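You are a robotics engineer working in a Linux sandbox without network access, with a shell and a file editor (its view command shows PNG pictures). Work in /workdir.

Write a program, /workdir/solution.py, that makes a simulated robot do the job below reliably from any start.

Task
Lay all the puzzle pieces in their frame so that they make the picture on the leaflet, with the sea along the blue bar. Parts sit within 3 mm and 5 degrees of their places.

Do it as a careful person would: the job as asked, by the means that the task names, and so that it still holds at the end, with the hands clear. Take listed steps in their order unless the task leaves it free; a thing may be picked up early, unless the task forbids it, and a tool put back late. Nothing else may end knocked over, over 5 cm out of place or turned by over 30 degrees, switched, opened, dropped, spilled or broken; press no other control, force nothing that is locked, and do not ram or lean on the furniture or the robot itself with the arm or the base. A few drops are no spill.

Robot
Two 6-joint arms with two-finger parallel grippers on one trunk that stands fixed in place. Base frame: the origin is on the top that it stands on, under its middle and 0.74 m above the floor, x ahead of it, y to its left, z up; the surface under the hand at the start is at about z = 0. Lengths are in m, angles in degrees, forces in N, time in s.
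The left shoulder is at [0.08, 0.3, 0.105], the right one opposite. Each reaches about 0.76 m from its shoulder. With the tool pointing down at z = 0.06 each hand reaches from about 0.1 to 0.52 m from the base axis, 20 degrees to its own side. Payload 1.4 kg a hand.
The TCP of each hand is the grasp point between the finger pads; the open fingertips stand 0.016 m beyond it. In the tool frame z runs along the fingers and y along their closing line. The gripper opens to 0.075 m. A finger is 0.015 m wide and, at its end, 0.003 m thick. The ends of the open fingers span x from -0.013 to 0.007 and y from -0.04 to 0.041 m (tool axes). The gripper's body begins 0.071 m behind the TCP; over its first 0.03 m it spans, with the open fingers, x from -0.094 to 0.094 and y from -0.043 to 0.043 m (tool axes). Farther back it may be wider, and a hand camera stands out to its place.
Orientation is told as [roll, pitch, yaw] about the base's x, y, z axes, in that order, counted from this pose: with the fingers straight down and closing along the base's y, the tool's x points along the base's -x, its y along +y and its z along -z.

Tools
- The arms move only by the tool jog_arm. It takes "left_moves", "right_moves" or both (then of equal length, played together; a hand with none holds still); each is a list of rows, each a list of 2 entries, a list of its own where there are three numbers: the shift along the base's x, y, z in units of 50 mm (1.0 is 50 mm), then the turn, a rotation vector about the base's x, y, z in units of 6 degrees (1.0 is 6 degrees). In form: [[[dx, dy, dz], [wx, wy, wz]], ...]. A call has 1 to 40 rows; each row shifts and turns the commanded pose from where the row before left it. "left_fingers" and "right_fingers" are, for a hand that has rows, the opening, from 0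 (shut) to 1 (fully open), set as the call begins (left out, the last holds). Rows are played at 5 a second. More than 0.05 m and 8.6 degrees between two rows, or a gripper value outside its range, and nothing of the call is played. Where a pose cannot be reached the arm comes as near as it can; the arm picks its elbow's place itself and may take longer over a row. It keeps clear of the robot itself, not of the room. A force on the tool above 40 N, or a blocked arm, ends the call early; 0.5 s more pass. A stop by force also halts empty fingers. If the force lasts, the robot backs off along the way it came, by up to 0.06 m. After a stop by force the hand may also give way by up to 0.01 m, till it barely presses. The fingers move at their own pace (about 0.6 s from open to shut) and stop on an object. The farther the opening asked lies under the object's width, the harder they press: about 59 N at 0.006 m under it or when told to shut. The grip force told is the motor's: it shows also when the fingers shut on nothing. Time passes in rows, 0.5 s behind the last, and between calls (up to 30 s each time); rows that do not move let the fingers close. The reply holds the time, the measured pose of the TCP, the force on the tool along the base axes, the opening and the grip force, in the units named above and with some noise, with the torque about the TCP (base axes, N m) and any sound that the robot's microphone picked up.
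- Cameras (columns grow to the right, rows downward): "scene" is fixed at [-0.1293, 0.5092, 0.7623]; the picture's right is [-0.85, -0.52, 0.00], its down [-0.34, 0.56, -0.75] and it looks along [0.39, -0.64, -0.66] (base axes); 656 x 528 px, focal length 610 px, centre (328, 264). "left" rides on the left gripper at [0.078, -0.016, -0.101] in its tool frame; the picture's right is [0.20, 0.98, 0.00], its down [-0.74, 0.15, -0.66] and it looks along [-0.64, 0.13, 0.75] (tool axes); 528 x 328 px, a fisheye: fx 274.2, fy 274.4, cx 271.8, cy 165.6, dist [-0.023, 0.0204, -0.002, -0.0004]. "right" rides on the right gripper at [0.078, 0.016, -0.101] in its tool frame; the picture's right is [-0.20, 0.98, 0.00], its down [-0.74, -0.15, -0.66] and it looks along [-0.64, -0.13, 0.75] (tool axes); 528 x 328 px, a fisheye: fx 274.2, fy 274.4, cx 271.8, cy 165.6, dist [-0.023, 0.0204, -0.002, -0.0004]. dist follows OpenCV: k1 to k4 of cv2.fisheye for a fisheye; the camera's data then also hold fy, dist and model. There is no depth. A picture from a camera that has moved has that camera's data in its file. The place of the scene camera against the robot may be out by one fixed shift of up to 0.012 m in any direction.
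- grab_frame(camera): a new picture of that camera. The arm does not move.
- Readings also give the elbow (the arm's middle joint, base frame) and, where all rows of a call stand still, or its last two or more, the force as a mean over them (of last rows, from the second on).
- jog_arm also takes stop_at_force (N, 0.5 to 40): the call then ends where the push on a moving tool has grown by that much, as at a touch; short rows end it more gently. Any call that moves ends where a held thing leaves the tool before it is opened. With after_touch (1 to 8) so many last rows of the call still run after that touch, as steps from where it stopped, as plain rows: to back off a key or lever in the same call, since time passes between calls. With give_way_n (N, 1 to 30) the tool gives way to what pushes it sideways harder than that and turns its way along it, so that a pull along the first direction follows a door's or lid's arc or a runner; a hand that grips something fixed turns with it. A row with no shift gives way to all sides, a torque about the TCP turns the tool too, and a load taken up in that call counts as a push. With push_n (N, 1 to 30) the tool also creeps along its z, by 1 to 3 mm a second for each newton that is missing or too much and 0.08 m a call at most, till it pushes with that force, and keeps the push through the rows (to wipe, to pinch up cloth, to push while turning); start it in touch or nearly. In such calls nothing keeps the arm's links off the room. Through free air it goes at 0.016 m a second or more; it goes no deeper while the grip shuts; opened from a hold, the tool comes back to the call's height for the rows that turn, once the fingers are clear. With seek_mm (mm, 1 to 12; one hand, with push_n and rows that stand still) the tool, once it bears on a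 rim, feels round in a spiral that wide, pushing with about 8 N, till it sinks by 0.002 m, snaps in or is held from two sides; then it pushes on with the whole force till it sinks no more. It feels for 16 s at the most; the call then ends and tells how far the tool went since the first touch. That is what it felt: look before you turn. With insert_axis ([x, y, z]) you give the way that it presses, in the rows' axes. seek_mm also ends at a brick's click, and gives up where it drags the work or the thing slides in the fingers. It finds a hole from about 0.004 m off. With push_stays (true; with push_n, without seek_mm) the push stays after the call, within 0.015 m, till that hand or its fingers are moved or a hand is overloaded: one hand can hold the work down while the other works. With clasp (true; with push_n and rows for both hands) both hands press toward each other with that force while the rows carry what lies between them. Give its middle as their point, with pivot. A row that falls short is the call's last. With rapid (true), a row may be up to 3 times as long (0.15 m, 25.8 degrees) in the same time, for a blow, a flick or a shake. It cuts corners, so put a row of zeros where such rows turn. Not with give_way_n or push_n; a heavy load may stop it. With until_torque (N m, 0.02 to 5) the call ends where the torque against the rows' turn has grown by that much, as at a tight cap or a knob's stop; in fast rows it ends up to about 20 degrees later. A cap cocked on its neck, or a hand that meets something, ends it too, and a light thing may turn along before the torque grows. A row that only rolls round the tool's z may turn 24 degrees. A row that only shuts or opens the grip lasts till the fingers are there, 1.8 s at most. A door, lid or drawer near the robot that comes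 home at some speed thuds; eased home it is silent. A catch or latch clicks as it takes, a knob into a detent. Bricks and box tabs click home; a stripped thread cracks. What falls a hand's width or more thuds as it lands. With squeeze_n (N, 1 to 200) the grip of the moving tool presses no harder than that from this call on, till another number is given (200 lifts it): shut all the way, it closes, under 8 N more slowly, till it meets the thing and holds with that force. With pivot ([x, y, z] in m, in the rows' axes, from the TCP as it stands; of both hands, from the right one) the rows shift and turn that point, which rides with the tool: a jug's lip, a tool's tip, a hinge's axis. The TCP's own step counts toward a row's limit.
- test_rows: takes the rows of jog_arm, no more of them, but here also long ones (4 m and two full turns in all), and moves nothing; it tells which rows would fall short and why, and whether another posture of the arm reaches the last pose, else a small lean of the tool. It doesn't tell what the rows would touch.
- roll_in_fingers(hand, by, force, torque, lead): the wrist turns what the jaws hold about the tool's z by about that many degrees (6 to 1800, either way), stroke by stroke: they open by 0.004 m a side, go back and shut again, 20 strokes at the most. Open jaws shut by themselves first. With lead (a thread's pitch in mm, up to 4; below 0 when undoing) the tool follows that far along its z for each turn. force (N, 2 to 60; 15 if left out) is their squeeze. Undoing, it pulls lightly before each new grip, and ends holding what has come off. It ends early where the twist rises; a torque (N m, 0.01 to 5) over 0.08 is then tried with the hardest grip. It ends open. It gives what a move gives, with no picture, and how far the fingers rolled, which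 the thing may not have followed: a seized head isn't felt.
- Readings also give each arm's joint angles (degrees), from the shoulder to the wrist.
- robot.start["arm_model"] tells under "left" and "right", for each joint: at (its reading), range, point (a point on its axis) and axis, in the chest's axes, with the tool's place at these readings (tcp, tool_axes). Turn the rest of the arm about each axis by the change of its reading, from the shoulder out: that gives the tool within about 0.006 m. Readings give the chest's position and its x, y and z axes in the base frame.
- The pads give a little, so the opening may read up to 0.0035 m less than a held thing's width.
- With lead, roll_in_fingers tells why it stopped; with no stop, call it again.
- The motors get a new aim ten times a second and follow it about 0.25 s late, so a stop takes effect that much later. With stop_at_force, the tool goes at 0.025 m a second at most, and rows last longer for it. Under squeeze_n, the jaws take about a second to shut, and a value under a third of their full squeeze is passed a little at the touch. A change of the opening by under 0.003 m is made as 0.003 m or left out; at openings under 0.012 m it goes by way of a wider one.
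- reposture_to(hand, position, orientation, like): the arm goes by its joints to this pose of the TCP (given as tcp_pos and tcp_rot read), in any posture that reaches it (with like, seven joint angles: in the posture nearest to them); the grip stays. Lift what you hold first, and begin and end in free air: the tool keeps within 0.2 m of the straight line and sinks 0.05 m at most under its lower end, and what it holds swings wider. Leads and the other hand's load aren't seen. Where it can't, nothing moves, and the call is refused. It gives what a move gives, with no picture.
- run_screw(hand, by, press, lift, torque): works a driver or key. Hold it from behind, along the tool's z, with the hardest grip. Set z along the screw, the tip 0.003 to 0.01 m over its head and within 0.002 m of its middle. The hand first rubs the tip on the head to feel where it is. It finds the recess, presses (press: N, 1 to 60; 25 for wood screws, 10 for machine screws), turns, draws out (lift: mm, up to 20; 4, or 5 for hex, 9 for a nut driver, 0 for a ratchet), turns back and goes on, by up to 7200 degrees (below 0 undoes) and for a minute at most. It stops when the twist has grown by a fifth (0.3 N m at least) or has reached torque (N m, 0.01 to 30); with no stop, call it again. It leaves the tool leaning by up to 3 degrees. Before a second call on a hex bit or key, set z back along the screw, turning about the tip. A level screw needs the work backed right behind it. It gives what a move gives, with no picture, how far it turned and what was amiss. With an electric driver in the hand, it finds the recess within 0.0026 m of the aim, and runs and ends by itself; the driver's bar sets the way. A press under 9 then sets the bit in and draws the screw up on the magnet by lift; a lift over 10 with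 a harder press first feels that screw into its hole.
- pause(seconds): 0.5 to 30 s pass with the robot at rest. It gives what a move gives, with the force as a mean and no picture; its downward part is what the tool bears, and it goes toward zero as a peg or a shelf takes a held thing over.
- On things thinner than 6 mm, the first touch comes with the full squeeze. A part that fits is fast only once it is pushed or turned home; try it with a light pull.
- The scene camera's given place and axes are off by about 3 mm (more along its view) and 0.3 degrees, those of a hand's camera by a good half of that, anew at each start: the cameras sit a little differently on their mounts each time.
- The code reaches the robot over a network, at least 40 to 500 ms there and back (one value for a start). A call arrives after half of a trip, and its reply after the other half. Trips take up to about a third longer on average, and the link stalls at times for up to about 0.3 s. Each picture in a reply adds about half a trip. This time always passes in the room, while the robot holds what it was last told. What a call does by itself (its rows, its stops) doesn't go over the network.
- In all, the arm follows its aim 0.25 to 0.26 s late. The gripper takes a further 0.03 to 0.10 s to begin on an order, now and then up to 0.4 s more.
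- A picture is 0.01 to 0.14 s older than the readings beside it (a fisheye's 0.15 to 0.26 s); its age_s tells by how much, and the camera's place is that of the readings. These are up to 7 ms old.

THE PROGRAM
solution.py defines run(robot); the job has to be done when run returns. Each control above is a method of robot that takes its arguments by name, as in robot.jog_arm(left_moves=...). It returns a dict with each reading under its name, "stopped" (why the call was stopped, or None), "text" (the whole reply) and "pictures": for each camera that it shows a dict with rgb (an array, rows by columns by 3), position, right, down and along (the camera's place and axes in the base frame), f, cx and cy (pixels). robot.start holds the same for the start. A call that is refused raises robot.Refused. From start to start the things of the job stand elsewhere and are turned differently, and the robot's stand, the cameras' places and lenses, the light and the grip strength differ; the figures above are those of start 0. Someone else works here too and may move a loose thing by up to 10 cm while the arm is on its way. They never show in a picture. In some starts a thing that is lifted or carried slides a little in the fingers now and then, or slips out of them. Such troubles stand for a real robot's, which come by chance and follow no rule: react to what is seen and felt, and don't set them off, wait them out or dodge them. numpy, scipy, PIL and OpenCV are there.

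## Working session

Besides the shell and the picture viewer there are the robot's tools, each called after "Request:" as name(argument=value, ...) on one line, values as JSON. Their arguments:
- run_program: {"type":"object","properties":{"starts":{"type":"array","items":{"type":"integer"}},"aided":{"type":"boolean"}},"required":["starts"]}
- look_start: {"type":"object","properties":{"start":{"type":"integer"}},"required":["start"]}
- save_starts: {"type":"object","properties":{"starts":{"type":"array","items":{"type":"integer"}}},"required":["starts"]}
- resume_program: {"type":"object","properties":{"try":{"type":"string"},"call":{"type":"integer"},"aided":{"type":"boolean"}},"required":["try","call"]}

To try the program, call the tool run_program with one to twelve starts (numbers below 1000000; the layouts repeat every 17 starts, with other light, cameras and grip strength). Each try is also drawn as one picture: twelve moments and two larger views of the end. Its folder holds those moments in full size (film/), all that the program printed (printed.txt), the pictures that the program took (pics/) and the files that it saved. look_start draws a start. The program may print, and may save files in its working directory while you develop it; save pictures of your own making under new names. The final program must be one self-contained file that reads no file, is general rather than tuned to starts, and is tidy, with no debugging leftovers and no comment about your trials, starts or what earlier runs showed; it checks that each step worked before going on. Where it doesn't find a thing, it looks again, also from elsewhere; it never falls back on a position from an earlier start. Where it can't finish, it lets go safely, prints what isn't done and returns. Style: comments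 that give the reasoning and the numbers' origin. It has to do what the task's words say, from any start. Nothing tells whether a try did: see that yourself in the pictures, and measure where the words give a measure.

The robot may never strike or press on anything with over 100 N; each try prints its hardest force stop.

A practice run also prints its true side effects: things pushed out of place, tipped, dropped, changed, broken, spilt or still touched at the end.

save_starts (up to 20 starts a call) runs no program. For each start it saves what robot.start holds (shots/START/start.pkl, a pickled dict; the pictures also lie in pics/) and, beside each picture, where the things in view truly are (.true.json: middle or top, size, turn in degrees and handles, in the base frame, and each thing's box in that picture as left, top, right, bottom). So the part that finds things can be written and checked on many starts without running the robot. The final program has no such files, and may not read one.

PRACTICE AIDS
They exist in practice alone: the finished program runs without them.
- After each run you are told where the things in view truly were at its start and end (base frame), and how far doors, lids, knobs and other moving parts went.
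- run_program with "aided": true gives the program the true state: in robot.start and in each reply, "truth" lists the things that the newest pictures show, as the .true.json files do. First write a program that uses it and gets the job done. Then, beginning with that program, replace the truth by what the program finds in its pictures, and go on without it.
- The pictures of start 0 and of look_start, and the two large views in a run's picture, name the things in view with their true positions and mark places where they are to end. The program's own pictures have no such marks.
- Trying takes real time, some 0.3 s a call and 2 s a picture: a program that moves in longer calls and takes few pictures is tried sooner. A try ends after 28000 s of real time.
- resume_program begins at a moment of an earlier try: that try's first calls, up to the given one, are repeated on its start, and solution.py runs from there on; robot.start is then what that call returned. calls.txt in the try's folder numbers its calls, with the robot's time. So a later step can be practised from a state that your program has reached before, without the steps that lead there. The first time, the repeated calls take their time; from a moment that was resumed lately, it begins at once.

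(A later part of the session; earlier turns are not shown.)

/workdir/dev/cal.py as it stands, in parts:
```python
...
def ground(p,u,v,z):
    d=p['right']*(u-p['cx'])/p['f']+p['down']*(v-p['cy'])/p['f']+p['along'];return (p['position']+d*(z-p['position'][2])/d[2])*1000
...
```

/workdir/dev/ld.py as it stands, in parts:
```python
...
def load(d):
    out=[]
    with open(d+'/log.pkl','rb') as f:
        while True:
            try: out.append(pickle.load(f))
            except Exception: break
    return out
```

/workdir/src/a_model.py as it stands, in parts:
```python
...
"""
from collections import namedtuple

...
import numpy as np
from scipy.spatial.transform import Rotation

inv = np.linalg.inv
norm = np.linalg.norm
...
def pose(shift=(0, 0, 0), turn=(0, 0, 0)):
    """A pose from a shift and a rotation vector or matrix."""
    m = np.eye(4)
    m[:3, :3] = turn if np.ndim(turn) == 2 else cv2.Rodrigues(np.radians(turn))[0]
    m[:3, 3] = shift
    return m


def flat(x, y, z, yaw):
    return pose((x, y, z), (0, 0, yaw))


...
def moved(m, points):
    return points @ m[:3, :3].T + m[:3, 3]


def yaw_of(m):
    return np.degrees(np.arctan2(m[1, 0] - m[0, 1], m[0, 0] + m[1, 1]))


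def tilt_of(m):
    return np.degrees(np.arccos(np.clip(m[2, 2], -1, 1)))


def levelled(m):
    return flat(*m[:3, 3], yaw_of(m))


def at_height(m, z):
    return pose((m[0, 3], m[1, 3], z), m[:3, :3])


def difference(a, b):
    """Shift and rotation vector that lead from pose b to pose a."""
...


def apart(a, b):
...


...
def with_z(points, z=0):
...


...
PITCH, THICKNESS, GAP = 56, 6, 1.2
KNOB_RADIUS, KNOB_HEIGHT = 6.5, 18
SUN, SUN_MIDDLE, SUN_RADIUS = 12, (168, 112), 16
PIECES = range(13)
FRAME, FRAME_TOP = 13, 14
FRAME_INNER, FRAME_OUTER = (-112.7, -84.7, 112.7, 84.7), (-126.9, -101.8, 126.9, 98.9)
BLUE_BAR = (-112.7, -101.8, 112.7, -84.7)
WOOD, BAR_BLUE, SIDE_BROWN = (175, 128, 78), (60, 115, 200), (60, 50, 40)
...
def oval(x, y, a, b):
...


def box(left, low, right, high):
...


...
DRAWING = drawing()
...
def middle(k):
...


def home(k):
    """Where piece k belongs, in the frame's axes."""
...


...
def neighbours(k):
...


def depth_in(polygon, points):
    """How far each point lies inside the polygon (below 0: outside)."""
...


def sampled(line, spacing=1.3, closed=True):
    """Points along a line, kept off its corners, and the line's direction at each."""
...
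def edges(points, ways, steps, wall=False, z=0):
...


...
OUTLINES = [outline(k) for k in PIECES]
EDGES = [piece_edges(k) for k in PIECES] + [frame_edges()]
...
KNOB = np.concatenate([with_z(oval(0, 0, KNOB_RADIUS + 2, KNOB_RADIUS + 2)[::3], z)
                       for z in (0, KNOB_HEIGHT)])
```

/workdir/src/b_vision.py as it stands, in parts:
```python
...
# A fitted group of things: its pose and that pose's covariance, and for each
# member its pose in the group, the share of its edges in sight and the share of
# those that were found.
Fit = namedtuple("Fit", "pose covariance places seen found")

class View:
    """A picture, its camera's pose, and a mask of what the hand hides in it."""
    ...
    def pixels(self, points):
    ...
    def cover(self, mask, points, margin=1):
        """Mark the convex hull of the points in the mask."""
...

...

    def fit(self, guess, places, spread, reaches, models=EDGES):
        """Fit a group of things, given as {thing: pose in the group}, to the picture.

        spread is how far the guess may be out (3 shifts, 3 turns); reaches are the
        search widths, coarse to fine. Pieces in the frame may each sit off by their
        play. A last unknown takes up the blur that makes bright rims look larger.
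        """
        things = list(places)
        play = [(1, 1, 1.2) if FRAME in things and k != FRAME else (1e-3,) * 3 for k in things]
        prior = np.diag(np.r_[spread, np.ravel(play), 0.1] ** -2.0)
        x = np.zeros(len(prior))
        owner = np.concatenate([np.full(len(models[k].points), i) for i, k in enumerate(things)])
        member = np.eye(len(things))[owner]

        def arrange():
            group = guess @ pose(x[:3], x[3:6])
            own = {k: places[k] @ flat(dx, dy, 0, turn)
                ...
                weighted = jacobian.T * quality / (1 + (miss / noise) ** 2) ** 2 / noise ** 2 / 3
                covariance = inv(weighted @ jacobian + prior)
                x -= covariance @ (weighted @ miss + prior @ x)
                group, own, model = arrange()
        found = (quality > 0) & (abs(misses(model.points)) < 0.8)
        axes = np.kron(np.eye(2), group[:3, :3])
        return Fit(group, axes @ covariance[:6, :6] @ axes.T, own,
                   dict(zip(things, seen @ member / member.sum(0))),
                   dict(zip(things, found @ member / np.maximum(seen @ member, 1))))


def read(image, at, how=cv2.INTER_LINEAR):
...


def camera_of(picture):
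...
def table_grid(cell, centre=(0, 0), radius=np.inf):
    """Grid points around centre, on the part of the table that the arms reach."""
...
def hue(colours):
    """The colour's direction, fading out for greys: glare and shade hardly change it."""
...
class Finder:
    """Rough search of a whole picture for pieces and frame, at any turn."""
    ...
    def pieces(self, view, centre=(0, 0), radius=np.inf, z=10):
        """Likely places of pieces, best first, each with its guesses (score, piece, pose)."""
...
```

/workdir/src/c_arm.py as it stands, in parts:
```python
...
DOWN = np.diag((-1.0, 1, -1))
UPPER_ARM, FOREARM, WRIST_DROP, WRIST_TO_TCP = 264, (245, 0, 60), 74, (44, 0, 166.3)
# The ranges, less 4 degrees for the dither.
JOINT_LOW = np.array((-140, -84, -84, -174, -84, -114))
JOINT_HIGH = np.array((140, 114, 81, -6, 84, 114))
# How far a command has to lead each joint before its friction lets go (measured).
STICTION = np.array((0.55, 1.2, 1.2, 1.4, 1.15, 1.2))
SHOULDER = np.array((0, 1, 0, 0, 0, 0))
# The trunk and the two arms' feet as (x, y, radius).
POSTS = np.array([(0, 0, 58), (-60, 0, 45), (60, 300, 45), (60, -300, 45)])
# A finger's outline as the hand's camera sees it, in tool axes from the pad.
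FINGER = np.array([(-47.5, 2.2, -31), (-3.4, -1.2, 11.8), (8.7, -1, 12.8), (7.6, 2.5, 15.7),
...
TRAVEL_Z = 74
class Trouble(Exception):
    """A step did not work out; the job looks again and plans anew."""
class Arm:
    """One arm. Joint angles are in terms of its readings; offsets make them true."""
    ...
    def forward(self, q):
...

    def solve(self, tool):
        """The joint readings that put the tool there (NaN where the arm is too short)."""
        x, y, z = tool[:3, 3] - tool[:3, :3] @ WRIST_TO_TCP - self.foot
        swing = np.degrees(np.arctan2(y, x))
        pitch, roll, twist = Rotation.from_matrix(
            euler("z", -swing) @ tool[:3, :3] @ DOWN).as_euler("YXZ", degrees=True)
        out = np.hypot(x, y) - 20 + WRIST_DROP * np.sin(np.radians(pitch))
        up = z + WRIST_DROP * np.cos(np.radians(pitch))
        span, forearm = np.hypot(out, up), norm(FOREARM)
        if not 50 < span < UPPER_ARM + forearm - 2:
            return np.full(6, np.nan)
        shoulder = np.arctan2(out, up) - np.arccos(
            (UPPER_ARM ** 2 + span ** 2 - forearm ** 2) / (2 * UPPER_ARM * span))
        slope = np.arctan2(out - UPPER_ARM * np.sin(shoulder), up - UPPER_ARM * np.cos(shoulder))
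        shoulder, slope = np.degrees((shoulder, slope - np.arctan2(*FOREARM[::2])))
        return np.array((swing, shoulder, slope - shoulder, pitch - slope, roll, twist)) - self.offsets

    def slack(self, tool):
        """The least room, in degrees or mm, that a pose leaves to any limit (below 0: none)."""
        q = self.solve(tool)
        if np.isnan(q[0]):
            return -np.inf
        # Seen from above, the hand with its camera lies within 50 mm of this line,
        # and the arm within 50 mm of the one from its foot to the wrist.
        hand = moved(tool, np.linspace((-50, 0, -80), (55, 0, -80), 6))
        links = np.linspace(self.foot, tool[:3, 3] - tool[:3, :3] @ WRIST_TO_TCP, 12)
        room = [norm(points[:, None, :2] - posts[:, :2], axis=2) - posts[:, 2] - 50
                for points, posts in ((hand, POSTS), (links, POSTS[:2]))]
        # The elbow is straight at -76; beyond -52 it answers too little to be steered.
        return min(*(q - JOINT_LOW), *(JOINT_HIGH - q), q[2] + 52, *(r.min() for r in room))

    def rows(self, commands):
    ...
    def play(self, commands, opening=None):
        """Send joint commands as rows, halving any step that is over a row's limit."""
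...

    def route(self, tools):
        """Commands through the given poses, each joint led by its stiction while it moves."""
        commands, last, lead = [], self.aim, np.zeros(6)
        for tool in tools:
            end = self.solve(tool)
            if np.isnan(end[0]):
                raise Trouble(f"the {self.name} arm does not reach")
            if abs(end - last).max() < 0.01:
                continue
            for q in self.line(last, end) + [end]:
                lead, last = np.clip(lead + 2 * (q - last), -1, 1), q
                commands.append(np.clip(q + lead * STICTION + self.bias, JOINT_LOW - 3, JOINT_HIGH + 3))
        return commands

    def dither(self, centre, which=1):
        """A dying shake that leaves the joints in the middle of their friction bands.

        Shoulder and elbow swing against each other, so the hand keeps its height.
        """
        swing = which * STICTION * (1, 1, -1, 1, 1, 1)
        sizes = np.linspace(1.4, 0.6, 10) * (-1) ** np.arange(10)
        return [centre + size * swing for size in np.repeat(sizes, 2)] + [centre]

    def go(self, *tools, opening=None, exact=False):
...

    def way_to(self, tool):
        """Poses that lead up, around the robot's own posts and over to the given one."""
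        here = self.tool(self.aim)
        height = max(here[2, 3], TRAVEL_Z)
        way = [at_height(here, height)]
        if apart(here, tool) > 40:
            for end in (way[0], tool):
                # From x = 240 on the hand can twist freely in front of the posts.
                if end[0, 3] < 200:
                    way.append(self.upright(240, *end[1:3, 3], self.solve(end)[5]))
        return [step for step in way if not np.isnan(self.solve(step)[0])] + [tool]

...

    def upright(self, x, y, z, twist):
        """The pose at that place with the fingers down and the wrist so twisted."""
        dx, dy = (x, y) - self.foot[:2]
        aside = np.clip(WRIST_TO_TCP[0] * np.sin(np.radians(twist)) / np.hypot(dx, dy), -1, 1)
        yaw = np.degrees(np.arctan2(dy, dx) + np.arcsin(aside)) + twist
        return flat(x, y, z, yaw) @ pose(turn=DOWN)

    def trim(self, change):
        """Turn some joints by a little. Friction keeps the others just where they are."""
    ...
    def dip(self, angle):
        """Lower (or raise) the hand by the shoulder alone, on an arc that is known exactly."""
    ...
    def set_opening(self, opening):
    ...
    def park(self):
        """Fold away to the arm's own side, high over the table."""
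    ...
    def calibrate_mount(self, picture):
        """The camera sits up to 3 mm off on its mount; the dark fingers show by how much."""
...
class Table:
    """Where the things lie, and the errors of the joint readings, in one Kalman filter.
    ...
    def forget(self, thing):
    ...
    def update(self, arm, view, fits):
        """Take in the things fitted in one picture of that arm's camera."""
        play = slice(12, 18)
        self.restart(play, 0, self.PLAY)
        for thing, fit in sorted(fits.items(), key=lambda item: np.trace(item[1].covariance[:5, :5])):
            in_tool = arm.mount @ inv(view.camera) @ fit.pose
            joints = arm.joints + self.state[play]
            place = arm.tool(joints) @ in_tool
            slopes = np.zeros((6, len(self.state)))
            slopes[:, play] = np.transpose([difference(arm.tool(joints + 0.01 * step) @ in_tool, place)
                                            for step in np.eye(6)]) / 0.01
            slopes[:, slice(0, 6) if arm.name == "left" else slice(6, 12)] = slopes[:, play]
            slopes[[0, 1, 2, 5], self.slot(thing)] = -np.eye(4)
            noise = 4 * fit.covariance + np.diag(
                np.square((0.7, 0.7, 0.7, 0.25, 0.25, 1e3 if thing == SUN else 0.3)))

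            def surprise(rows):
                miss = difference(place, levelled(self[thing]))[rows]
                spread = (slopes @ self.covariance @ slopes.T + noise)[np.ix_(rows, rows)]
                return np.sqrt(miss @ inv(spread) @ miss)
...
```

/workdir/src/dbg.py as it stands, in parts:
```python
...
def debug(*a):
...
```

View /workdir/dev/a.png

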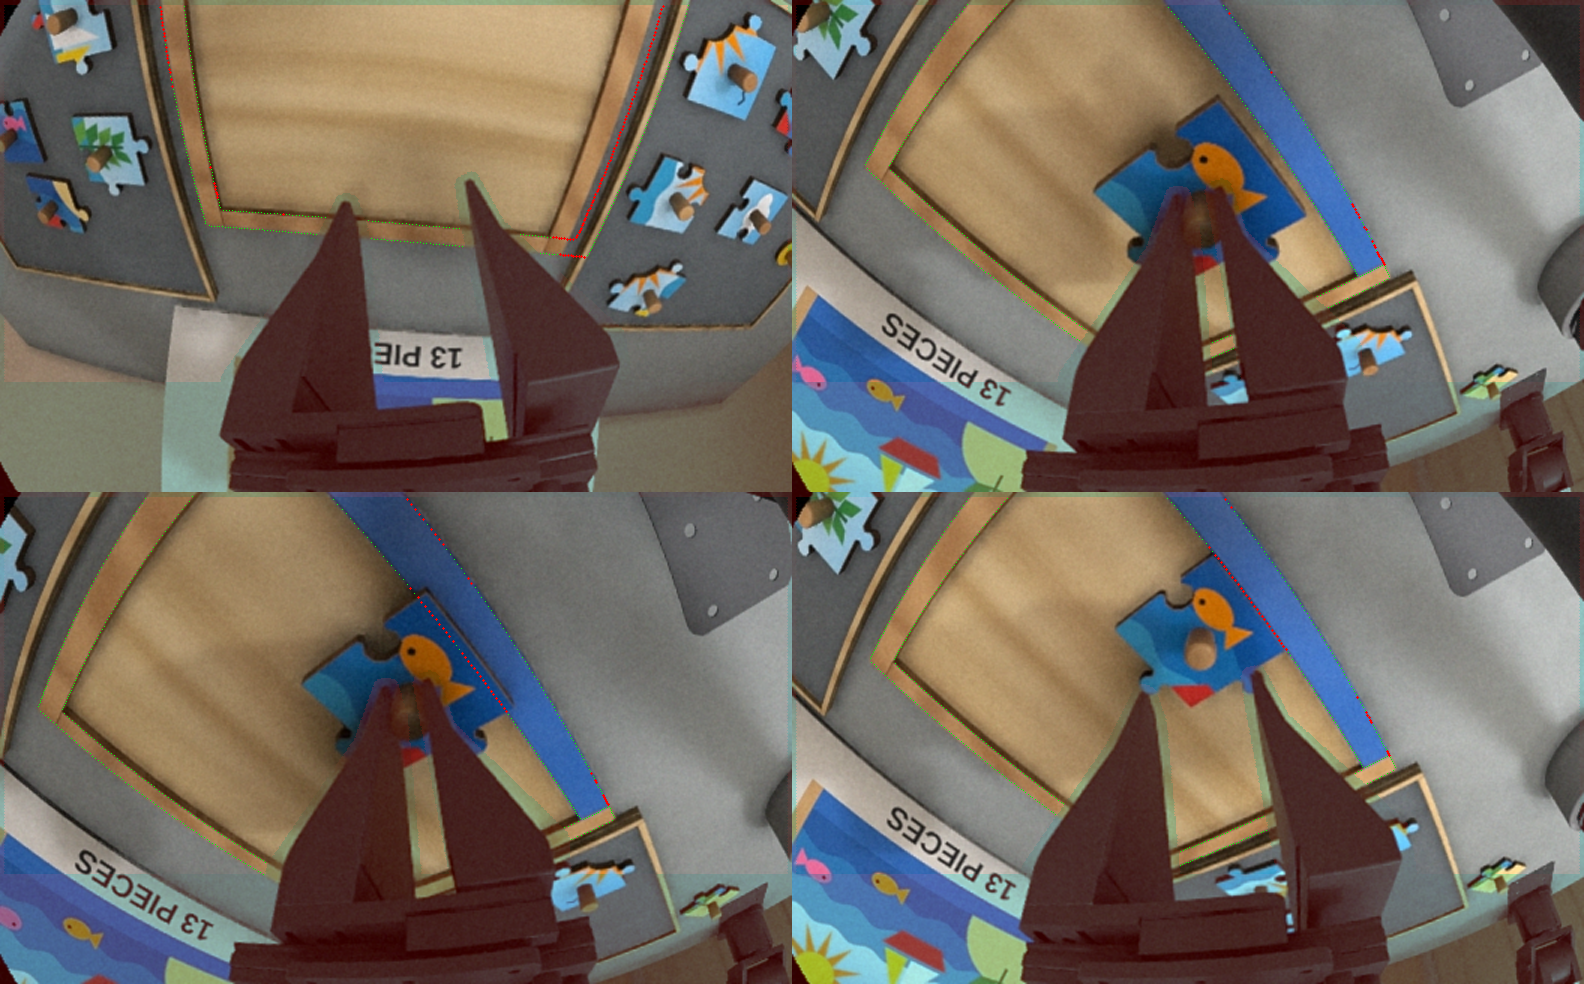

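```bash
cd /workdir; cat > dev/ed.py <<'E'
def sub(f,*pairs):
    f='/workdir/src/'+f;s=open(f).read()
    for a,b in zip(pairs[::2],pairs[1::2]):
        if isinstance(a,tuple):
            assert s.count(a[0])==1,(s.count(a[0]),a[0]);i=s.index(a[0]);j=s.index(a[1],i);s=s[:i]+b+s[j:]
        else:
            assert s.count(a)==1,(s.count(a),a);s=s.replace(a,b)
    open(f,'w').write(s)
E
python - <<'E'
import sys;sys.path.insert(0,'/workdir/dev')
from ed import sub
sub('a_model.py','from collections import namedtuple','from collections import Counter, namedtuple','from scipy.spatial.transform','from scipy.optimize import minimize\nfrom scipy.spatial.transform')
sub('b_vision.py','reaches, models=EDGES):','reaches, loose=False, models=EDGES):',
'Pieces in the frame may each sit off by their\n        play. A last','With loose, each piece may sit off its place by\n        its play. A last',
'if FRAME in things and k != FRAME else','if loose and k != FRAME else',
'''# member its pose in the group, the share of its edges in sight and the share of
# those that were found.
Fit = namedtuple("Fit", "pose covariance places seen found")''','''# member its pose in the group, the share of its edges in sight and the share of
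# those that were found; score is that last share for the whole group.
Fit = namedtuple("Fit", "pose covariance places seen found score")''',
'np.maximum(seen @ member, 1))))','np.maximum(seen @ member, 1))),\n                   found.sum() / max(seen.sum(), 1))')
sub('c_arm.py',('# The trunk and the two',"# A finger's"),'''# The axes of the trunk and of the arms' feet, and how near to them the robot lets
# the camera, the TCP, the gripper's back and the wrist come (found with test_rows).
POSTS = np.array([(0, 0), (60, 300), (60, -300)])
HAND_POINTS = np.array([(78, 0, -101), (0, 0, 0), (-60, 0, -80), (-44, 0, -166)])
HAND_ROOM = np.array([(70, 84, 84), (70, 95, 95), (90, 120, 120), (104, 120, 120)])
''',
'(140, 114, 81, -6, 84, 114)','(140, 114, 66, -6, 84, 114)',
'# The ranges, less 4 degrees for the dither.','# The ranges, less 4 degrees for the dither; the elbow stops short of the upper arm.',
('        # Seen from above, the hand','        # The elbow is straight'),'''        room = norm(moved(tool, HAND_POINTS)[:, None, :2] - POSTS, axis=2) - HAND_ROOM
''',
'*(r.min() for r in room))','room.min())',
('    def route(self, tools):','        for tool in tools:'),'''    def route(self, tools):
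        """Commands through the given poses, each joint led by its stiction while it moves."""
        commands, last, lead = [], self.aim, np.zeros(6)
''',
'np.linspace(1.4, 0.6, 10) * (-1) ** np.arange(10)','np.linspace(1.4, 0.6, 8) * (-1) ** np.arange(8)',
('    def way_to(self, tool):','    def upright'),'''    def way(self, start, end):
        """Poses that lead up from start, around the robot's own posts and over to end."""
        steps = [at_height(start, max(start[2, 3], TRAVEL_Z))]
        if apart(start, end) > 60 or abs(self.solve(start) - self.solve(end))[5] > 25:
            # From x = 250 on the hand can twist freely in front of the posts.
            steps += [self.upright(250, *tool[1:3, 3], self.solve(tool)[5])
                      for tool in (steps[0], end) if tool[0, 3] < 235]
        return [step for step in steps if self.slack(step) > -np.inf] + [end]

    def travel(self, tool, opening=None):
        self.go(*self.way(self.tool(self.aim), tool), opening=opening)

    def can_visit(self, *tools):
        """Ask the robot whether it can travel to each pose in turn and dither there."""
        steps = [self.tool(self.aim)]
        for tool in tools:
            if self.slack(tool) < 0:
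                return False
            steps += self.way(steps[-1], at_height(tool, max(tool[2, 3], TRAVEL_Z)))
            steps += [self.tool(q) for q in self.dither(self.solve(tool), 0.3)[1:3]] + [tool]
        try:
            commands = np.array(self.route(steps) or [self.command])
            some = np.unique(np.linspace(0, len(commands) - 1, 40).round().astype(int))
            reply = self.robot.test_rows(**{self.name + "_moves": self.rows(commands[some])})
        except (Trouble, self.robot.Refused) as e:
            debug("  test refused", e) #D
            return False
        if "fall short" in reply["text"]: debug("  test", [self.solve(t) for t in tools], reply["text"][:170]) #D
        return "fall short" not in reply["text"]

''','except (Trouble, self.robot.Refused) as e:\n            debug("  test refused", e) #D','except (Trouble, self.robot.Refused):\n            debug("  test refused", traceback.format_exc()[-150:]) #D')
E
cat > src/d_job.py <<'E'
# ------------------------------------------------------------------- the job

# The knob is pinched between the middles of the pads' ends, 10.5 mm up, which keeps
# the fingertips 3.5 mm off the print. Leaning the hand about its closing line does
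# not change the hold on a round knob, and gets it close to the robot's own feet.
PINCH, PINCH_HEIGHT = np.array((1.5, 0, 9)), 10.5
LEANS, TURNS = np.array((0, 14, 26)), np.arange(0, 360, 10)
GRIPS = np.array([[pose(PINCH, (0, -lean, 0)) @ pose((0, 0, PINCH_HEIGHT), DOWN) @ flat(0, 0, 0, turn)
                   for turn in TURNS] for lean in LEANS])
OPEN = 38           # 12 mm to spare on each side of a knob, and clear of the next one
# Heights of a held piece's top over the frame's: while it is lined up, where it has
# just entered its hole, and where it is let go.
HOVER, ENTRY, RELEASE = THICKNESS + 4, THICKNESS - 0.8, 2.2
GROUND = table_grid(4)


def ease(arm, place):
    """The arm's slack in each of the GRIPS on a piece that lies there; leaning costs a little."""
    slack = np.array([[arm.slack(place @ inv(grip)) for grip in row] for row in GRIPS])
    return np.minimum(slack, 18) * (1 - LEANS[:, None] / 35)


def rim_height(k, place):
    return moved(place, with_z(OUTLINES[k]))[:, 2].max()


def rim_shift(k, a, b):
    """The farthest that the rim of piece k moves sideways between two poses."""
    rim = with_z(OUTLINES[k]) * (k != SUN)
    return norm((moved(a, rim) - moved(b, rim))[:, :2], axis=1).max()


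class Job:
    def __init__(self, robot):
        self.robot, self.table, self.finder = robot, Table(), Finder()
        self.arms = [Arm(robot, name, self.table.offsets[name]) for name in ("left", "right")]
        self.hints = {}             # rough places of things that no hand has looked at
        self.laid = {}              # pieces in the frame, with their poses in its axes
        self.ground = np.zeros(GROUND.shape[:2], bool)      # where it is seen to be flat
        self.failures, self.searches, self.layings = Counter(), Counter(), Counter()

    # -- looking

    def glance(self, picture):
        """Take hints from the scene camera, which sees widely but only to within 30 mm."""
        view, best = View(picture, camera_of(picture)), {}
        score, place = self.finder.frame(view)
        if score > 0.25:
            self.hints[FRAME] = place
        for guesses in self.finder.pieces(view):
            fits = [view.fit(place, {k: np.eye(4)}, (3, 3, 1, 0.3, 0.3, 6), (3, 2))
                    for _, k, place in guesses]
            # A plain disc is easily mistaken, so the sun has to match better.
            score, k, place = max(((score + fit.score - 0.3 * (k == SUN), k, levelled(fit.pose))
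                                   for (score, k, _), fit in zip(guesses, fits)), key=lambda g: g[0])
            if score > best.get(k, 1.1):
                best[k], self.hints[k] = score, place

    def where(self, thing):
        return self.table[thing] if thing in self.table else self.hints.get(thing)

    def lose(self, thing):
        self.table.forget(thing)
        self.hints.pop(thing, None)

    def view(self, arm):
        """A picture from the arm's hand. What it holds is measured anew and masked."""
        view, k = arm.view(), arm.held
        if k is not None:
            fit = self.fit_piece(view, k, arm.tool() @ arm.grip, thorough=True)
            debug("  grip", k, difference(inv(arm.tool()) @ fit.pose, arm.grip), (inv(arm.tool()) @ fit.pose)[:3, 3], round(fit.score, 2), round(arm.width, 1)) #D
            if fit.score < 0.55:
                raise Trouble(f"piece {k} is not seen in the hand")
            arm.grip = inv(arm.tool()) @ fit.pose
            self.cover_piece(view, view.hidden, k, fit.pose)
        return view

    @staticmethod
    def cover_piece(view, mask, k, place):
        body = np.r_[with_z(OUTLINES[k]), with_z(OUTLINES[k], -THICKNESS), KNOB]
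        view.cover(mask, moved(place, body), 3)

    @staticmethod
    def fit_piece(view, k, guess, thorough=False):
        """Fit one piece; with thorough, from a ring of other starts too until one fits well."""
        nudges = [np.zeros(6)]
        if thorough:
            nudges += [size * step for size in (1, -1, 2, -2) for step in np.diag((5, 5, 5, 9, 9, 9))]
        # A disc shows nothing of its turn and little of its tilt.
        spread = (5, 5, 4, 1.5, 1.5, 0.01) if k == SUN else (5, 5, 6, 4, 4, 6)
        best = None
        for nudge in nudges:
            for reaches in ((4, 2, 2), (9, 6, 3, 2)):
                fit = view.fit(guess @ pose(nudge[:3], nudge[3:]), {k: np.eye(4)}, spread, reaches)
                if best is None or fit.score > best.score:
                    best = fit
                if best.score > 0.88:
                    return best
        return best

    def pieces_in(self, view, centre):
        """Every piece that can be told for sure in a hand's picture."""
        fits = {}
        for guesses in self.finder.pieces(view, centre, 230):
            k, fit = max(((k, self.fit_piece(view, k, place)) for score, k, place in guesses
                          if score > guesses[0][0] - 0.2),
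                         key=lambda g: g[1].score - 0.1 * (g[0] == SUN))
            # A wrong piece of like shape matches up to two thirds of its edges.
            sure = fit.seen[k] > 0.5 and fit.score > (0.88 if k == SUN else 0.76)
            if sure and (k not in fits or fit.score > fits[k].score):
                fits[k] = fit
            elif fit.score > 0.65 and fit.seen[k] > .5: debug("  unsure", k, round(fit.score, 2), round(fit.seen[k], 2), fit.pose[:3, 3]) #D
        return fits

    def look(self, arm, view=None):
        """Note the loose pieces and the flat ground under the arm's camera."""
        view = view or self.view(arm)
        fits = {k: fit for k, fit in self.pieces_in(view, arm.tool()[:2, 3]).items()
                if k not in self.laid and k != arm.held}
        self.table.update(arm, view, fits)
        debug("  look", " ".join(f"{k}:{f.score:.2f}" for k, f in fits.items()), "off", arm.offsets) #D
        # Ground is flat where it is plain and grey, or where a piece lies flat on it.
        image = cv2.GaussianBlur(view.image, (0, 0), 1.2)
        plain = np.uint8((norm(hue(image), axis=2) < 0.55)
                         & (norm(np.gradient(image[..., 0]), axis=0) < 0.07 * image[..., 0]))
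        for k, fit in fits.items():
            if tilt_of(self.table[k]) < 1:
                self.cover_piece(view, plain, k, fit.pose)
        at = view.pixels(np.dstack([GROUND, np.full(self.ground.shape, 4)]))
        fresh = ((read(view.hidden, at, cv2.INTER_NEAREST) == 0)
                 & (norm(GROUND - view.camera[:2, 3], axis=2) < 1.4 * view.camera[2, 3]))
        self.ground[fresh] = read(cv2.medianBlur(plain, 5), at, cv2.INTER_NEAREST)[fresh]
        return fits

    def frame_guesses(self, arm, view):
        if FRAME in self.table:
            yield self.table[FRAME]
        if self.laid:
            for k, fit in self.pieces_in(view, arm.tool()[:2, 3]).items():
                if k in self.laid and k != SUN:
                    yield levelled(fit.pose) @ inv(self.laid[k])
        if FRAME in self.table:
            yield from (self.table[FRAME] @ flat(x, y, 0, 0) for x, y in box(-8, -8, 8, 8))
        _, place = self.finder.frame(view, arm.tool()[:2, 3], 300)
        yield from (place @ flat(x, y, z, 0) for z in (0, 10, -10)
                    for x, y in [(0, 0), *box(-8, -8, 8, 8)])

    def see_frame(self, arm, view):
        """Fit the frame with the pieces in it; gives its pose as that picture has it."""
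        places, best = {FRAME: np.eye(4), **self.laid}, None
        # The rims of the trays look like the frame's: a fit that has caught one of
        # them matches up to 80 % of the edges, the right one about 90 %.
        for guess in self.frame_guesses(arm, view):
            fit = view.fit(guess, places, (6, 6, 6, 2, 2, 3), (10, 6, 3))
            fit = view.fit(fit.pose, places, (3, 3, 3, 1, 1, 1), (3, 2), loose=True)
            if fit.seen[FRAME] > 0.12 and (best is None or fit.score > best.score):
                best = fit
            if best and best.score > 0.84:
                break
        if best: debug("  frame", best.pose[:3, 3], np.array([yaw_of(best.pose), tilt_of(best.pose), best.seen[FRAME], best.found[FRAME], best.score]), np.sqrt(np.diag(best.covariance))[:3]) #D
        if best is None or best.score < 0.7 or np.trace(best.covariance[:3, :3]) > 1.5 ** 2:
            self.hints[FRAME] = self.where(FRAME)
            self.table.forget(FRAME)
            raise Trouble("the frame is not seen clearly")
        self.laid.update({k: best.places[k] for k in self.laid
                          if best.seen[k] > 0.45 and best.found[k] > 0.7})
        self.table.update(arm, view, {FRAME: best})
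        return best.pose

    def use(self, arm):
        for other in self.arms:
            if other is not arm:
                other.park()

    def overlook(self, arm, x, y, twists=range(-100, 101, 25)):
        """Bring the camera high over a spot, with the fingers 60 mm short of it."""
        self.use(arm)
        tools = [arm.upright(x, y, 120, twist) @ pose((back, 0, 0))
                 for back in (60, 0) for twist in twists]
        for tool in sorted(tools, key=lambda tool: -min(arm.slack(tool), 4))[:4]:
            if arm.can_visit(tool):
                arm.travel(tool, opening=0)
                return True
        return False

    def nearest_arm(self, place):
        return self.holder() or min(self.arms, key=lambda arm: norm(place[:3, 3] - arm.foot))

    def holder(self):
        return next((arm for arm in self.arms if arm.held is not None), None)

    def search(self, thing):
        """Look for a thing: by turns with the scene camera, and by hand all over the table."""
        self.searches[thing] += 1
        if self.searches[thing] % 2:
            self.use(self.holder())
            self.glance(self.robot.grab_frame(camera="scene")["pictures"]["scene"])
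        for arm in [self.holder()] if self.holder() else self.arms:
            for x, y in ((300, 560), (100, 650), (80, 480), (230, 440), (430, 540), (440, 340),
                         (270, 280), (430, 140), (400, -10), (270, 90), (140, 0), (110, 150)):
                if self.where(thing) is not None:
                    return
                if self.overlook(arm, x, y * arm.side):
                    view = self.view(arm)
                    self.look(arm, view)
                    if thing == FRAME:
                        score, place = self.finder.frame(view, arm.tool()[:2, 3], 300)
                        if score > 0.25:
                            self.hints[FRAME] = place
        if self.where(thing) is None:
            raise Trouble("it was not found")

    def find_frame(self):
        if self.where(FRAME) is None:
            self.search(FRAME)
        place = self.where(FRAME)
        arm = self.nearest_arm(place)
        try:
            if not self.overlook(arm, *place[:2, 3]):
                raise Trouble("no view of the frame")
            self.see_frame(arm, self.view(arm))
        except Trouble:
            self.lose(FRAME)
            raise

    # -- planning

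    def free_spots(self, k):
        """A few clear places for piece k, as near as can be to where both arms reach."""
        free = self.ground & (GROUND[..., 0] < 450)
        for j in PIECES:
            if j != k and j not in self.laid and self.where(j) is not None:
                free &= norm(GROUND - self.where(j)[:2, 3], axis=2) > norm(OUTLINES[j], axis=1).max()
        room = 4 * cv2.distanceTransform(np.uint8(free), cv2.DIST_L2, 5)
        spots = GROUND[room > norm(OUTLINES[k], axis=1).max() + 7]
        for _ in range(3):
            if len(spots):
                spot = spots[norm(spots - (260, 0.15 * self.table[FRAME][1, 3]), axis=1).argmin()]
                spots = spots[norm(spots - spot, axis=1) > 60]
                # Tops lie at 6 on the table and at 12 on a tray; the soft arm takes up the rest.
                yield flat(*spot, 8, 0)

    def stops(self, k, direct):
        """Where to take piece k: (place, the ease of going on from there at each of the TURNS)."""
        target = self.table[FRAME] @ home(k)
        if direct:
            return [(target, np.where((TURNS == 0) | (k == SUN), np.inf, -np.inf))]
        laying = [ease(arm, target) for arm in self.arms]
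        if k == SUN:
            laying = np.max(laying, axis=2, keepdims=True)
        stops = []
        for spot in self.free_spots(k):
            taking = [ease(arm, spot) for arm in self.arms]
            stops.append((spot, np.array([np.minimum(np.roll(taking, i, 2), laying).max()
                                          for i in range(len(TURNS))])))
        return stops

    def plan(self, k, direct):
        """An arm and a grip that take piece k to the frame, or else to a stop on the way."""
        source, stops, options = self.where(k), self.stops(k, direct), []
        for arm in self.arms:
            onward = np.full(GRIPS.shape[:2], -np.inf)
            for place, merits in stops:
                there = ease(arm, place)
                for i, merit in enumerate(merits):
                    onward = np.maximum(onward, np.minimum(np.roll(there, i, 1), merit))
            # The piece will not sit in the hand just as planned: keep 2 in reserve for that.
            for index, value in np.ndenumerate(np.minimum(ease(arm, source), onward - 2)):
                if value > 0:
                    effort = abs(arm.solve(source @ inv(GRIPS[index])) - arm.aim).max()
                    options.append((value - 0.4 * np.sqrt(effort), arm, GRIPS[index]))
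        for _, arm, grip in sorted(options, key=lambda option: -option[0])[:25]:
            self.use(arm)
            tool = source @ inv(grip)
            if any(arm.can_visit(tool, place @ inv(grip))
                   for place in self.destinations(arm, grip, stops)[:1]):
                return arm, grip
        return None

    @staticmethod
    def destinations(arm, grip, stops):
        """The stops, each at each turn, that the arm can serve in this grip; the easiest first."""
        options = [(min(arm.slack(place @ flat(0, 0, 0, turn) @ inv(grip)), merit),
                    place @ flat(0, 0, 0, turn))
                   for place, merits in stops for turn, merit in zip(TURNS, merits) if merit > 0]
        return [place for value, place in sorted(options, key=lambda o: -o[0]) if value > 0]

    def best_place(self, k):
        """The pose in the frame that leaves piece k the most room to the neighbours as they lie."""
        points, ways = sampled(OUTLINES[k])
        outward, rim = ways[:, ::-1] * (1, -1), moved(home(k), with_z(points))
        closing = np.zeros(len(points))
        for j in neighbours(k):
            in_j = moved(inv(home(j)), rim)
            facing = depth_in(OUTLINES[j], in_j) > -1.5 * GAP
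            if j in self.laid:
                shift = (moved(self.laid[j], in_j) - rim)[:, :2]
                closing[facing] = -(shift * outward).sum(1)[facing]
            else:
                closing[facing] = -0.3      # a neighbour still to come can give way a little
        slopes = np.c_[outward, np.radians(np.cross(with_z(points), with_z(outward))[:, 2])]
        x = minimize(lambda x: np.logaddexp.reduce(5 * (slopes @ x + closing)), np.zeros(3)).x
        debug("  best place", x, "room", round(GAP - (slopes @ x + closing).max(), 2)) #D
        return home(k) @ flat(x[0], x[1], 0, x[2] * (k != SUN))

    # -- handling

    def fetch(self, k, plan):
        """Go over piece k, look, plan again with what was seen, and pick it up."""
        for attempt in range(4):
            arm, grip = plan
            above = at_height(self.where(k) @ inv(grip), TRAVEL_Z + 6)
            if attempt and abs(arm.solve(above) - arm.aim).max() < 15 and apart(above, arm.tool()) < 35:
                break
            arm.travel(above, opening=OPEN)
            if k not in self.look(arm):
                if not (self.overlook(arm, *above[:2, 3]) and k in self.look(arm)):
                    self.lose(k)
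                    raise Trouble("it is not where it was")
            plan = self.plan(k, True) or self.plan(k, False)
            if plan is None:
                raise Trouble("no way to take it")
        self.pick(plan[0], k, plan[1])

    def pick(self, arm, k, grip):
        debug("PICK", k, arm.name, self.table[k][:3, 3], "q", arm.solve(self.table[k] @ inv(grip)), "lean", round(180 - tilt_of(grip))) #D
        place = self.table[k]
        arm.go(*arm.way(arm.tool(arm.aim), place @ pose((0, 0, 40)) @ inv(grip)),
               place @ pose((0, 0, 0.5)) @ inv(grip), opening=OPEN, exact=True)
        for attempt in range(5):
            view, tool = arm.view(), arm.tool()
            fit = self.fit_piece(view, k, self.table[k], thorough=True)
            if fit.score < 0.65:
                raise Trouble("it is not under the hand")
            held = inv(tool) @ fit.pose
            miss = moved(held, np.array((0, 0, PINCH_HEIGHT))) - PINCH
            self.table.update(arm, view, {k: fit})
            debug("  knob miss", miss, round(fit.score, 2)) #D
            # The pads' ends are 12 mm wide; along the closing line the fingers centre the knob.
            if (abs(miss) < np.multiply((2.2, 4, 1.8), 1 + 0.15 * attempt)).all():
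                break
            arm.go(arm.tool() @ held @ inv(grip) if k != SUN else arm.tool() @ pose(miss), exact=True)
        else:
            raise Trouble("the fingers do not get to its knob")
        arm.set_opening(0)
        if not self.knob_in(arm):
            raise Trouble("the fingers did not shut on its knob")
        arm.held, arm.grip = k, pose((0, -miss[1], 0)) @ held
        self.lose(k)

    @staticmethod
    def knob_in(arm):
        return -4.5 < arm.width - 2 * KNOB_RADIUS < 3       # the pads give by up to 3.5

    def deliver(self, arm):
        """Take the held piece to its hole or, failing that, to a stop on the way."""
        k = arm.held
        for direct in (True, False) if self.failures[k] % 3 < 2 else (False, True):
            for place in self.destinations(arm, arm.grip, self.stops(k, direct))[:6]:
                if arm.can_visit(place @ inv(arm.grip)):
                    debug("LAY" if direct else "SETDOWN", k, arm.name, place[:3, 3], "q", arm.solve(place @ inv(arm.grip))) #D
                    arm.travel(at_height(place @ inv(arm.grip), TRAVEL_Z))
                    return self.lay(arm, place) if direct else self.set_down(arm, place)
        raise Trouble("there is no place to take it to")

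    def set_down(self, arm, place):
        k = arm.held
        if any(apart(fit.pose, place) < 60 for fit in self.look(arm).values()):
            raise Trouble("the spot for it is taken")
        arm.go(place @ inv(arm.grip))
        self.let_go(arm)
        self.look(arm)

    def let_go(self, arm):
        if arm.held is not None:
            self.hints[arm.held] = at_height(levelled(arm.tool() @ arm.grip), 10)
        arm.set_opening(OPEN)
        arm.held = None
        arm.go(at_height(arm.tool(), max(TRAVEL_Z + 6, arm.tool()[2, 3])))

    def lay(self, arm, place):
        """Line the held piece up just over its hole, lower it in and let go.

        A dither lands within about half a millimetre, by chance, so it is repeated
        until the picture shows a hit. The last bit is left to the shoulder alone.
        """
        k, dips = arm.held, 0
        for attempt in range(16):
            view = self.view(arm)
            frame = self.see_frame(arm, view)
            frame = arm.tool() @ arm.mount @ inv(view.camera) @ frame
            piece = arm.tool() @ arm.grip
            entry = frame @ self.best_place(k) @ pose((0, 0, ENTRY))
            if k == SUN:
                entry = entry @ flat(0, 0, 0, yaw_of(inv(entry) @ piece))
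            if apart(entry, place) > 25:
                return      # the frame has been moved, so the way there is planned again
            height, top = (inv(frame) @ piece)[2, 3], rim_height(k, inv(frame) @ piece)
            # Shoulder, wrist pitch, roll and twist together give x, y, z and yaw.
            slopes = arm.slopes(arm.joints, arm.grip)
            change = np.zeros(6)
            change[[1, 3, 4, 5]] = np.linalg.solve(slopes[np.ix_([0, 1, 2, 5], [1, 3, 4, 5])],
                                                   difference(entry, piece)[[0, 1, 2, 5]])
            per_mm = SHOULDER / slopes[2, 1]
            miss = rim_shift(k, entry, arm.tool(arm.joints + per_mm * (ENTRY - height)) @ arm.grip)
            tilt = tilt_of(inv(entry) @ arm.tool(arm.joints + change) @ arm.grip)
            debug(f"  try {attempt} height {height:.1f} top {top:.1f} miss {miss:.2f} tilt {tilt:.1f}", difference(inv(frame) @ piece, home(k))) #D
            if top < THICKNESS - 1 and apart(entry, piece) < 4:
                self.let_go(arm)
                self.layings[k] += 1
                return self.check_laid(arm, k)
            low = height < HOVER - 2.5
            if (height < HOVER + 5 and tilt < 2.5 and dips < 2
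                    and miss < (GAP if dips else min(0.6 + 0.04 * attempt, 1))):
                arm.dip(per_mm[1] * (RELEASE - height))
                dips += 1
            elif low or height > HOVER + 5 or tilt > 1.5:
                if dips: debug("  BLOCKED") #D
                hover = arm.tool(arm.solve(entry @ inv(arm.grip)) + per_mm * (HOVER - ENTRY))
                if low:
                    arm.dip(per_mm[1] * (HOVER + 1 - height))
                arm.go(hover, exact=True)
                dips = 0
            else:
                # A joint that is nearly right (0.25 mm at the rim) is better left alone.
                effect = abs(change) * (0, 0, 0, 4.4, 3.2, 1)
                arm.trim(change * (effect >= min(0.25, effect.max())))
        raise Trouble("it does not go into its hole")

    def measure_laid(self, view, frame, k):
        """The pose in the frame of piece k if it lies flush, False if not, None if out of sight."""
        free = self.fit_piece(view, k, frame @ self.laid.get(k, home(k)))
        group = view.fit(frame, {FRAME: np.eye(4), k: home(k), **self.laid}, (1, 1, 1, 0.3, 0.3, 0.3),
                         (4, 3, 2), loose=True)
        debug("  laid?", k, difference(group.places[k], home(k))[[0, 1, 5]], np.array([free.seen[k], free.score, group.found[k], (inv(frame) @ free.pose)[2, 3], rim_height(k, inv(frame) @ free.pose)])) #D
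        if group.seen[k] < 0.5:
            return None
        # A piece that rests on a neighbour has its rim 6 mm up on that side.
        flush = group.found[k] > 0.55 and rim_height(k, inv(frame) @ free.pose) < 3.5
        return group.places[k] if flush else False

    def check_laid(self, arm, k):
        view = self.view(arm)
        place = self.measure_laid(view, self.see_frame(arm, view), k)
        # More than a gap and a half off, it would be in the way of the next piece.
        limit = 1.5 * GAP if self.layings[k] < 2 else 2.7
        if place is None or place is False or apart(place, home(k)) > limit:
            self.look(arm, view)
            raise Trouble("it does not lie right")
        self.laid[k] = place
        self.lose(k)
        print(f"piece {k} laid, {apart(place, home(k)):.1f} mm from its place")

    def check_all(self):
        """Look the finished puzzle over from several sides; take back what is not right."""
        arm, right = self.nearest_arm(self.table[FRAME]), set()
        for x, y in ((-56, 0), (56, 0), *box(-60, -45, 60, 45)):
            if len(right) < len(PIECES) and self.overlook(arm, *moved(self.table[FRAME], np.array((x, y, 0)))[:2]):
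                view = self.view(arm)
                frame = self.see_frame(arm, view)
                for k in set(PIECES) - right:
                    place = self.measure_laid(view, frame, k)
                    if (place is not None and place is not False
                            and apart(place, home(k)) < 2.7 and abs(yaw_of(place)) < 4.5):
                        right.add(k)
        for k in set(PIECES) - right:
            debug("NOT RIGHT", k) #D
            self.hints[k] = self.table[FRAME] @ self.laid.pop(k)
        return len(right) == len(PIECES)

    # -- the whole

    def next_move(self):
        """The piece to do next and its plan (None: it has to be searched for).

        Pieces that go straight to the frame come first, as that clears ground for
        the others. The sun comes last, when four pieces ring its hole.
        """
        todo = [k for k in PIECES if k not in self.laid and self.failures[k] < 9]
        todo = sorted([k for k in todo if k != SUN] or todo, key=lambda k: self.failures[k] // 3)
        known = [k for k in todo if self.where(k) is not None]
        for direct in (True, False):
            for k in known:
                plan = self.plan(k, direct)
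                if plan:
                    return k, plan
        return next((k for k in todo if k not in known), todo[0] if todo else None), None

    def work(self):
        for arm in self.arms:
            arm.calibrate_mount(self.robot.start["pictures"][arm.name])
        self.glance(self.robot.start["pictures"]["scene"])
        for _ in range(150):        # about 40 steps do it when nothing goes wrong
            thing = FRAME
            try:
                if FRAME not in self.table:
                    self.find_frame()
                elif self.holder():
                    thing = self.holder().held
                    self.deliver(self.holder())
                elif len(self.laid) < len(PIECES):
                    thing, plan = self.next_move()
                    if plan:
                        self.fetch(thing, plan)
                    elif thing is None:
                        return
                    else:
                        self.lose(thing)
                        self.search(thing)
                elif self.check_all():
                    return
            except Trouble as trouble:
                print(f"{'frame' if thing == FRAME else f'piece {thing}'}: {trouble}")
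                self.failures[thing] += 1
                if self.failures[thing] > 12:
                    return
                self.recover()

    def recover(self):
        for arm in self.arms:
            if not arm.parked and not (arm.held is not None and self.knob_in(arm)):
                self.let_go(arm)

    def finish(self):
        for arm in self.arms:
            arm.park()


def run(robot):
    job = Job(robot)
    job.work()
    job.finish()
    missing = [k for k in PIECES if k not in job.laid]
    print(f"not done: pieces {missing} are not laid" if missing else "the puzzle is laid")
E
python - <<'E'
import sys;sys.path.insert(0,'/workdir/dev')
from ed import sub
sub('c_arm.py',('            slopes[:, play] = np.transpose','            slopes[:, slice(0, 6)'),'            slopes[:, play] = arm.slopes(joints, in_tool)\n',
'    def solve(self, tool):','''    def slopes(self, joints, in_tool):
        """How a pose that rides with the tool moves per degree of each joint (one column each)."""
        return np.transpose([difference(self.tool(joints + 0.01 * step) @ in_tool,
                                        self.tool(joints) @ in_tool) for step in np.eye(6)]) / 0.01

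    def solve(self, tool):''')
E
cat > build.sh <<'E'
cd /workdir
if [ "$1" = final ]; then cat src/a_model.py src/b_vision.py src/c_arm.py src/d_job.py | grep -v '#D$' > solution.py
else cat src/a_model.py src/b_vision.py src/c_arm.py src/d_job.py src/dbg.py > solution.py; fi
E
cat > dev/fake.py <<'E'
"""crude offline robot: ideal arm with noise, flat rendering; only for catching coding errors"""
import sys;sys.path[:0]=['/workdir','/workdir/dev']
import solution as S,numpy as np,pickle,cv2,os
from solution import *
os.chdir('/tmp')
class Fake:
    class Refused(Exception): pass
    def __init__(s,n):
        s.start=pickle.load(open(f'/workdir/shots/{n}/start.pkl','rb'));s.rng=np.random.default_rng(0)
        os.chdir('/workdir');import json;T=json.load(open(f'shots/{n}/pics/000_scene.true.json'));os.chdir('/tmp');T=T if isinstance(T,list) else T['things']
        P=[t for t in T if 'piece' in t['name']];assert len(P)==13
        s.P={}
        for k,t in enumerate(P):
            c=(OUTLINES[k].max(0)+OUTLINES[k].min(0))/2;s.P[k]=flat(t['centre'][0]*1e3,t['centre'][1]*1e3,t['centre'][2]*1e3-6,t['yaw'])@flat(*-c,0,0)
        f=T[0];s.F=flat(f['centre'][0]*1e3,f['centre'][1]*1e3,14,-90)
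        s.A={n:Arm(s,n,s.rng.normal(0,1,6)) for n in('left','right')};s.w={n:75 for n in s.A};s.h={n:None for n in s.A};s.t=0
        for n,a in s.A.items(): a.calibrate_mount(s.start['pictures'][n])
    def test_rows(s,**k): return {'text':'every row is in reach'}
    def jog_arm(s,**k):
        o={'stopped':None,'text':''}
        for n,a in s.A.items():
            if n+'_moves' not in k: continue
            if n+'_fingers' in k:
                s.w[n]=k[n+'_fingers']*75
                if s.w[n]<5:
                    for j,m in s.P.items():
                        g=inv(a.tool())@m
                        if s.h[n] is None and norm(g[:3,3]-(0,0,19))<10: g[1,3]=0;s.h[n]=(j,g)
                    if s.h[n]: s.w[n]=11.7
                elif s.h[n]:
                    j=s.h[n][0];m=s.P[j];s.P[j]=at_height(levelled(m),14 if apart(m,s.F)<120 else 12);s.h[n]=None
            assert len(k[n+'_moves'])<=40
            for d,w in k[n+'_moves']:
                assert norm(d)<=1 and norm(w)*6<=8.6,(d,w)
                a.sent=pose(a.sent[:3,3]+np.multiply(d,50),pose(turn=np.multiply(w,6))[:3,:3]@a.sent[:3,:3]);c=a.solve(a.sent)+a.offsets;s.t+=.2
                assert not np.isnan(c[0])
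                D=STICTION*(1+s.rng.normal(0,.03,6));a.joints=np.clip(a.joints,c-D,c+D)
            if s.h[n]: s.P[s.h[n][0]]=a.tool()@s.h[n][1]
            t=a.forward(a.joints);s.t+=.8
            o.update({n+'_tcp_pos':t[:3,3]/1e3,n+'_tcp_rot':Rotation.from_matrix(t[:3,:3]@DOWN).as_euler('xyz',degrees=True),n+'_gripper_width':s.w[n]/1e3,'clock':s.t})
        return o
    def grab_frame(s,camera):
        p=dict(s.start['pictures'][camera]);v=View(p,camera_of(p) if camera=='scene' else s.A[camera].tool()@s.A[camera].mount)
        h,w=p['rgb'].shape[:2];K=3;im=np.full((h*K,w*K,3),110,np.uint8)
        def fill(im,M,poly,c,z=0):
            poly=np.concatenate([np.linspace(a,b,2+int(norm(b-a)/4))[:-1] for a,b in zip(poly,np.roll(poly,-1,0))]) if len(poly)<60 else poly
            cv2.fillPoly(im,[np.int32(((v.pixels(moved(M,with_z(poly,z)))+.5)*K-.5)*16)],c,shift=4)
        fill(im,s.F,box(*FRAME_OUTER),WOOD);fill(im,s.F,box(*BLUE_BAR),BAR_BLUE);fill(im,s.F,box(*FRAME_INNER),(90,65,35))
        for k,M in sorted(s.P.items(),key=lambda a:a[1][2,3]):
            if camera!='scene' and apart(M,v.camera)>330: continue
            m=np.zeros(im.shape[:2],np.uint8);fill(m,M,OUTLINES[k],1);l=np.zeros_like(im);l[:]=(160,210,235)
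            for c,sh in DRAWING:
                q=sh-middle(k)
                if (q.min(0)<42).all() and (q.max(0)>-42).all(): fill(l,M,np.concatenate([np.linspace(a,b,2+int(norm(b-a)/6))[:-1] for a,b in zip(q.clip(-50,50),np.roll(q.clip(-50,50),-1,0))]),c)
            cv2.copyTo(l,m,im)
            for z in range(0,19,2): fill(im,M,oval(0,0,6.5,6.5),WOOD,z)
        p['rgb']=cv2.resize(im,(w,h),interpolation=cv2.INTER_AREA);return {'pictures':{camera:p}}
if __name__=='__main__':
    r=Fake(int(sys.argv[1]));S.run(r);print([round(apart(inv(r.F)@m,home(k)),1) for k,m in r.P.items()])
E
bash build.sh; timeout 560 python dev/fake.py 4 > /tmp/o.txt 2>&1; head -40 /tmp/o.txt | cut -c1-200; grep -vE '^\[[0-9 ]+\]   ' /tmp/o.txt | tail -42 | cut -c1-150
```

```text
Traceback (most recent call last):
  File "/workdir/dev/fake.py", line 59, in <module>
    r=Fake(int(sys.argv[1]));S.run(r);print([round(apart(inv(r.F)@m,home(k)),1) for k,m in r.P.items()])
  File "/workdir/dev/fake.py", line 17, in __init__
    for n,a in s.A.items(): a.calibrate_mount(s.start['pictures'][n])
                            ~~~~~~~~~~~~~~~~~^^^^^^^^^^^^^^^^^^^^^^^^
  File "/workdir/solution.py", line 763, in calibrate_mount
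    fit = view.fit(np.eye(4), {"hand": np.eye(4)}, (1.6,) * 3 + (0.17,) * 3, (12, 8, 4, 2),
  File "/workdir/solution.py", line 356, in fit
    owner = np.concatenate([np.full(len(models[k].points), i) for i, k in enumerate(things)])
                                        ~~~~~~^^^
TypeError: list indices must be integers or slices, not str
Traceback (most recent call last):
  File "/workdir/dev/fake.py", line 59, in <module>
    r=Fake(int(sys.argv[1]));S.run(r);print([round(apart(inv(r.F)@m,home(k)),1) for k,m in r.P.items()])
  File "/workdir/dev/fake.py", line 17, in __init__
    for n,a in s.A.items(): a.calibrate_mount(s.start['pictures'][n])
                            ~~~~~~~~~~~~~~~~~^^^^^^^^^^^^^^^^^^^^^^^^
  File "/workdir/solution.py", line 763, in calibrate_mount
    fit = view.fit(np.eye(4), {"hand": np.eye(4)}, (1.6,) * 3 + (0.17,) * 3, (12, 8, 4, 2),
  File "/workdir/solution.py", line 356, in fit
    owner = np.concatenate([np.full(len(models[k].points), i) for i, k in enumerate(things)])
                                        ~~~~~~^^^
TypeError: list indices must be integers or slices, not str
```

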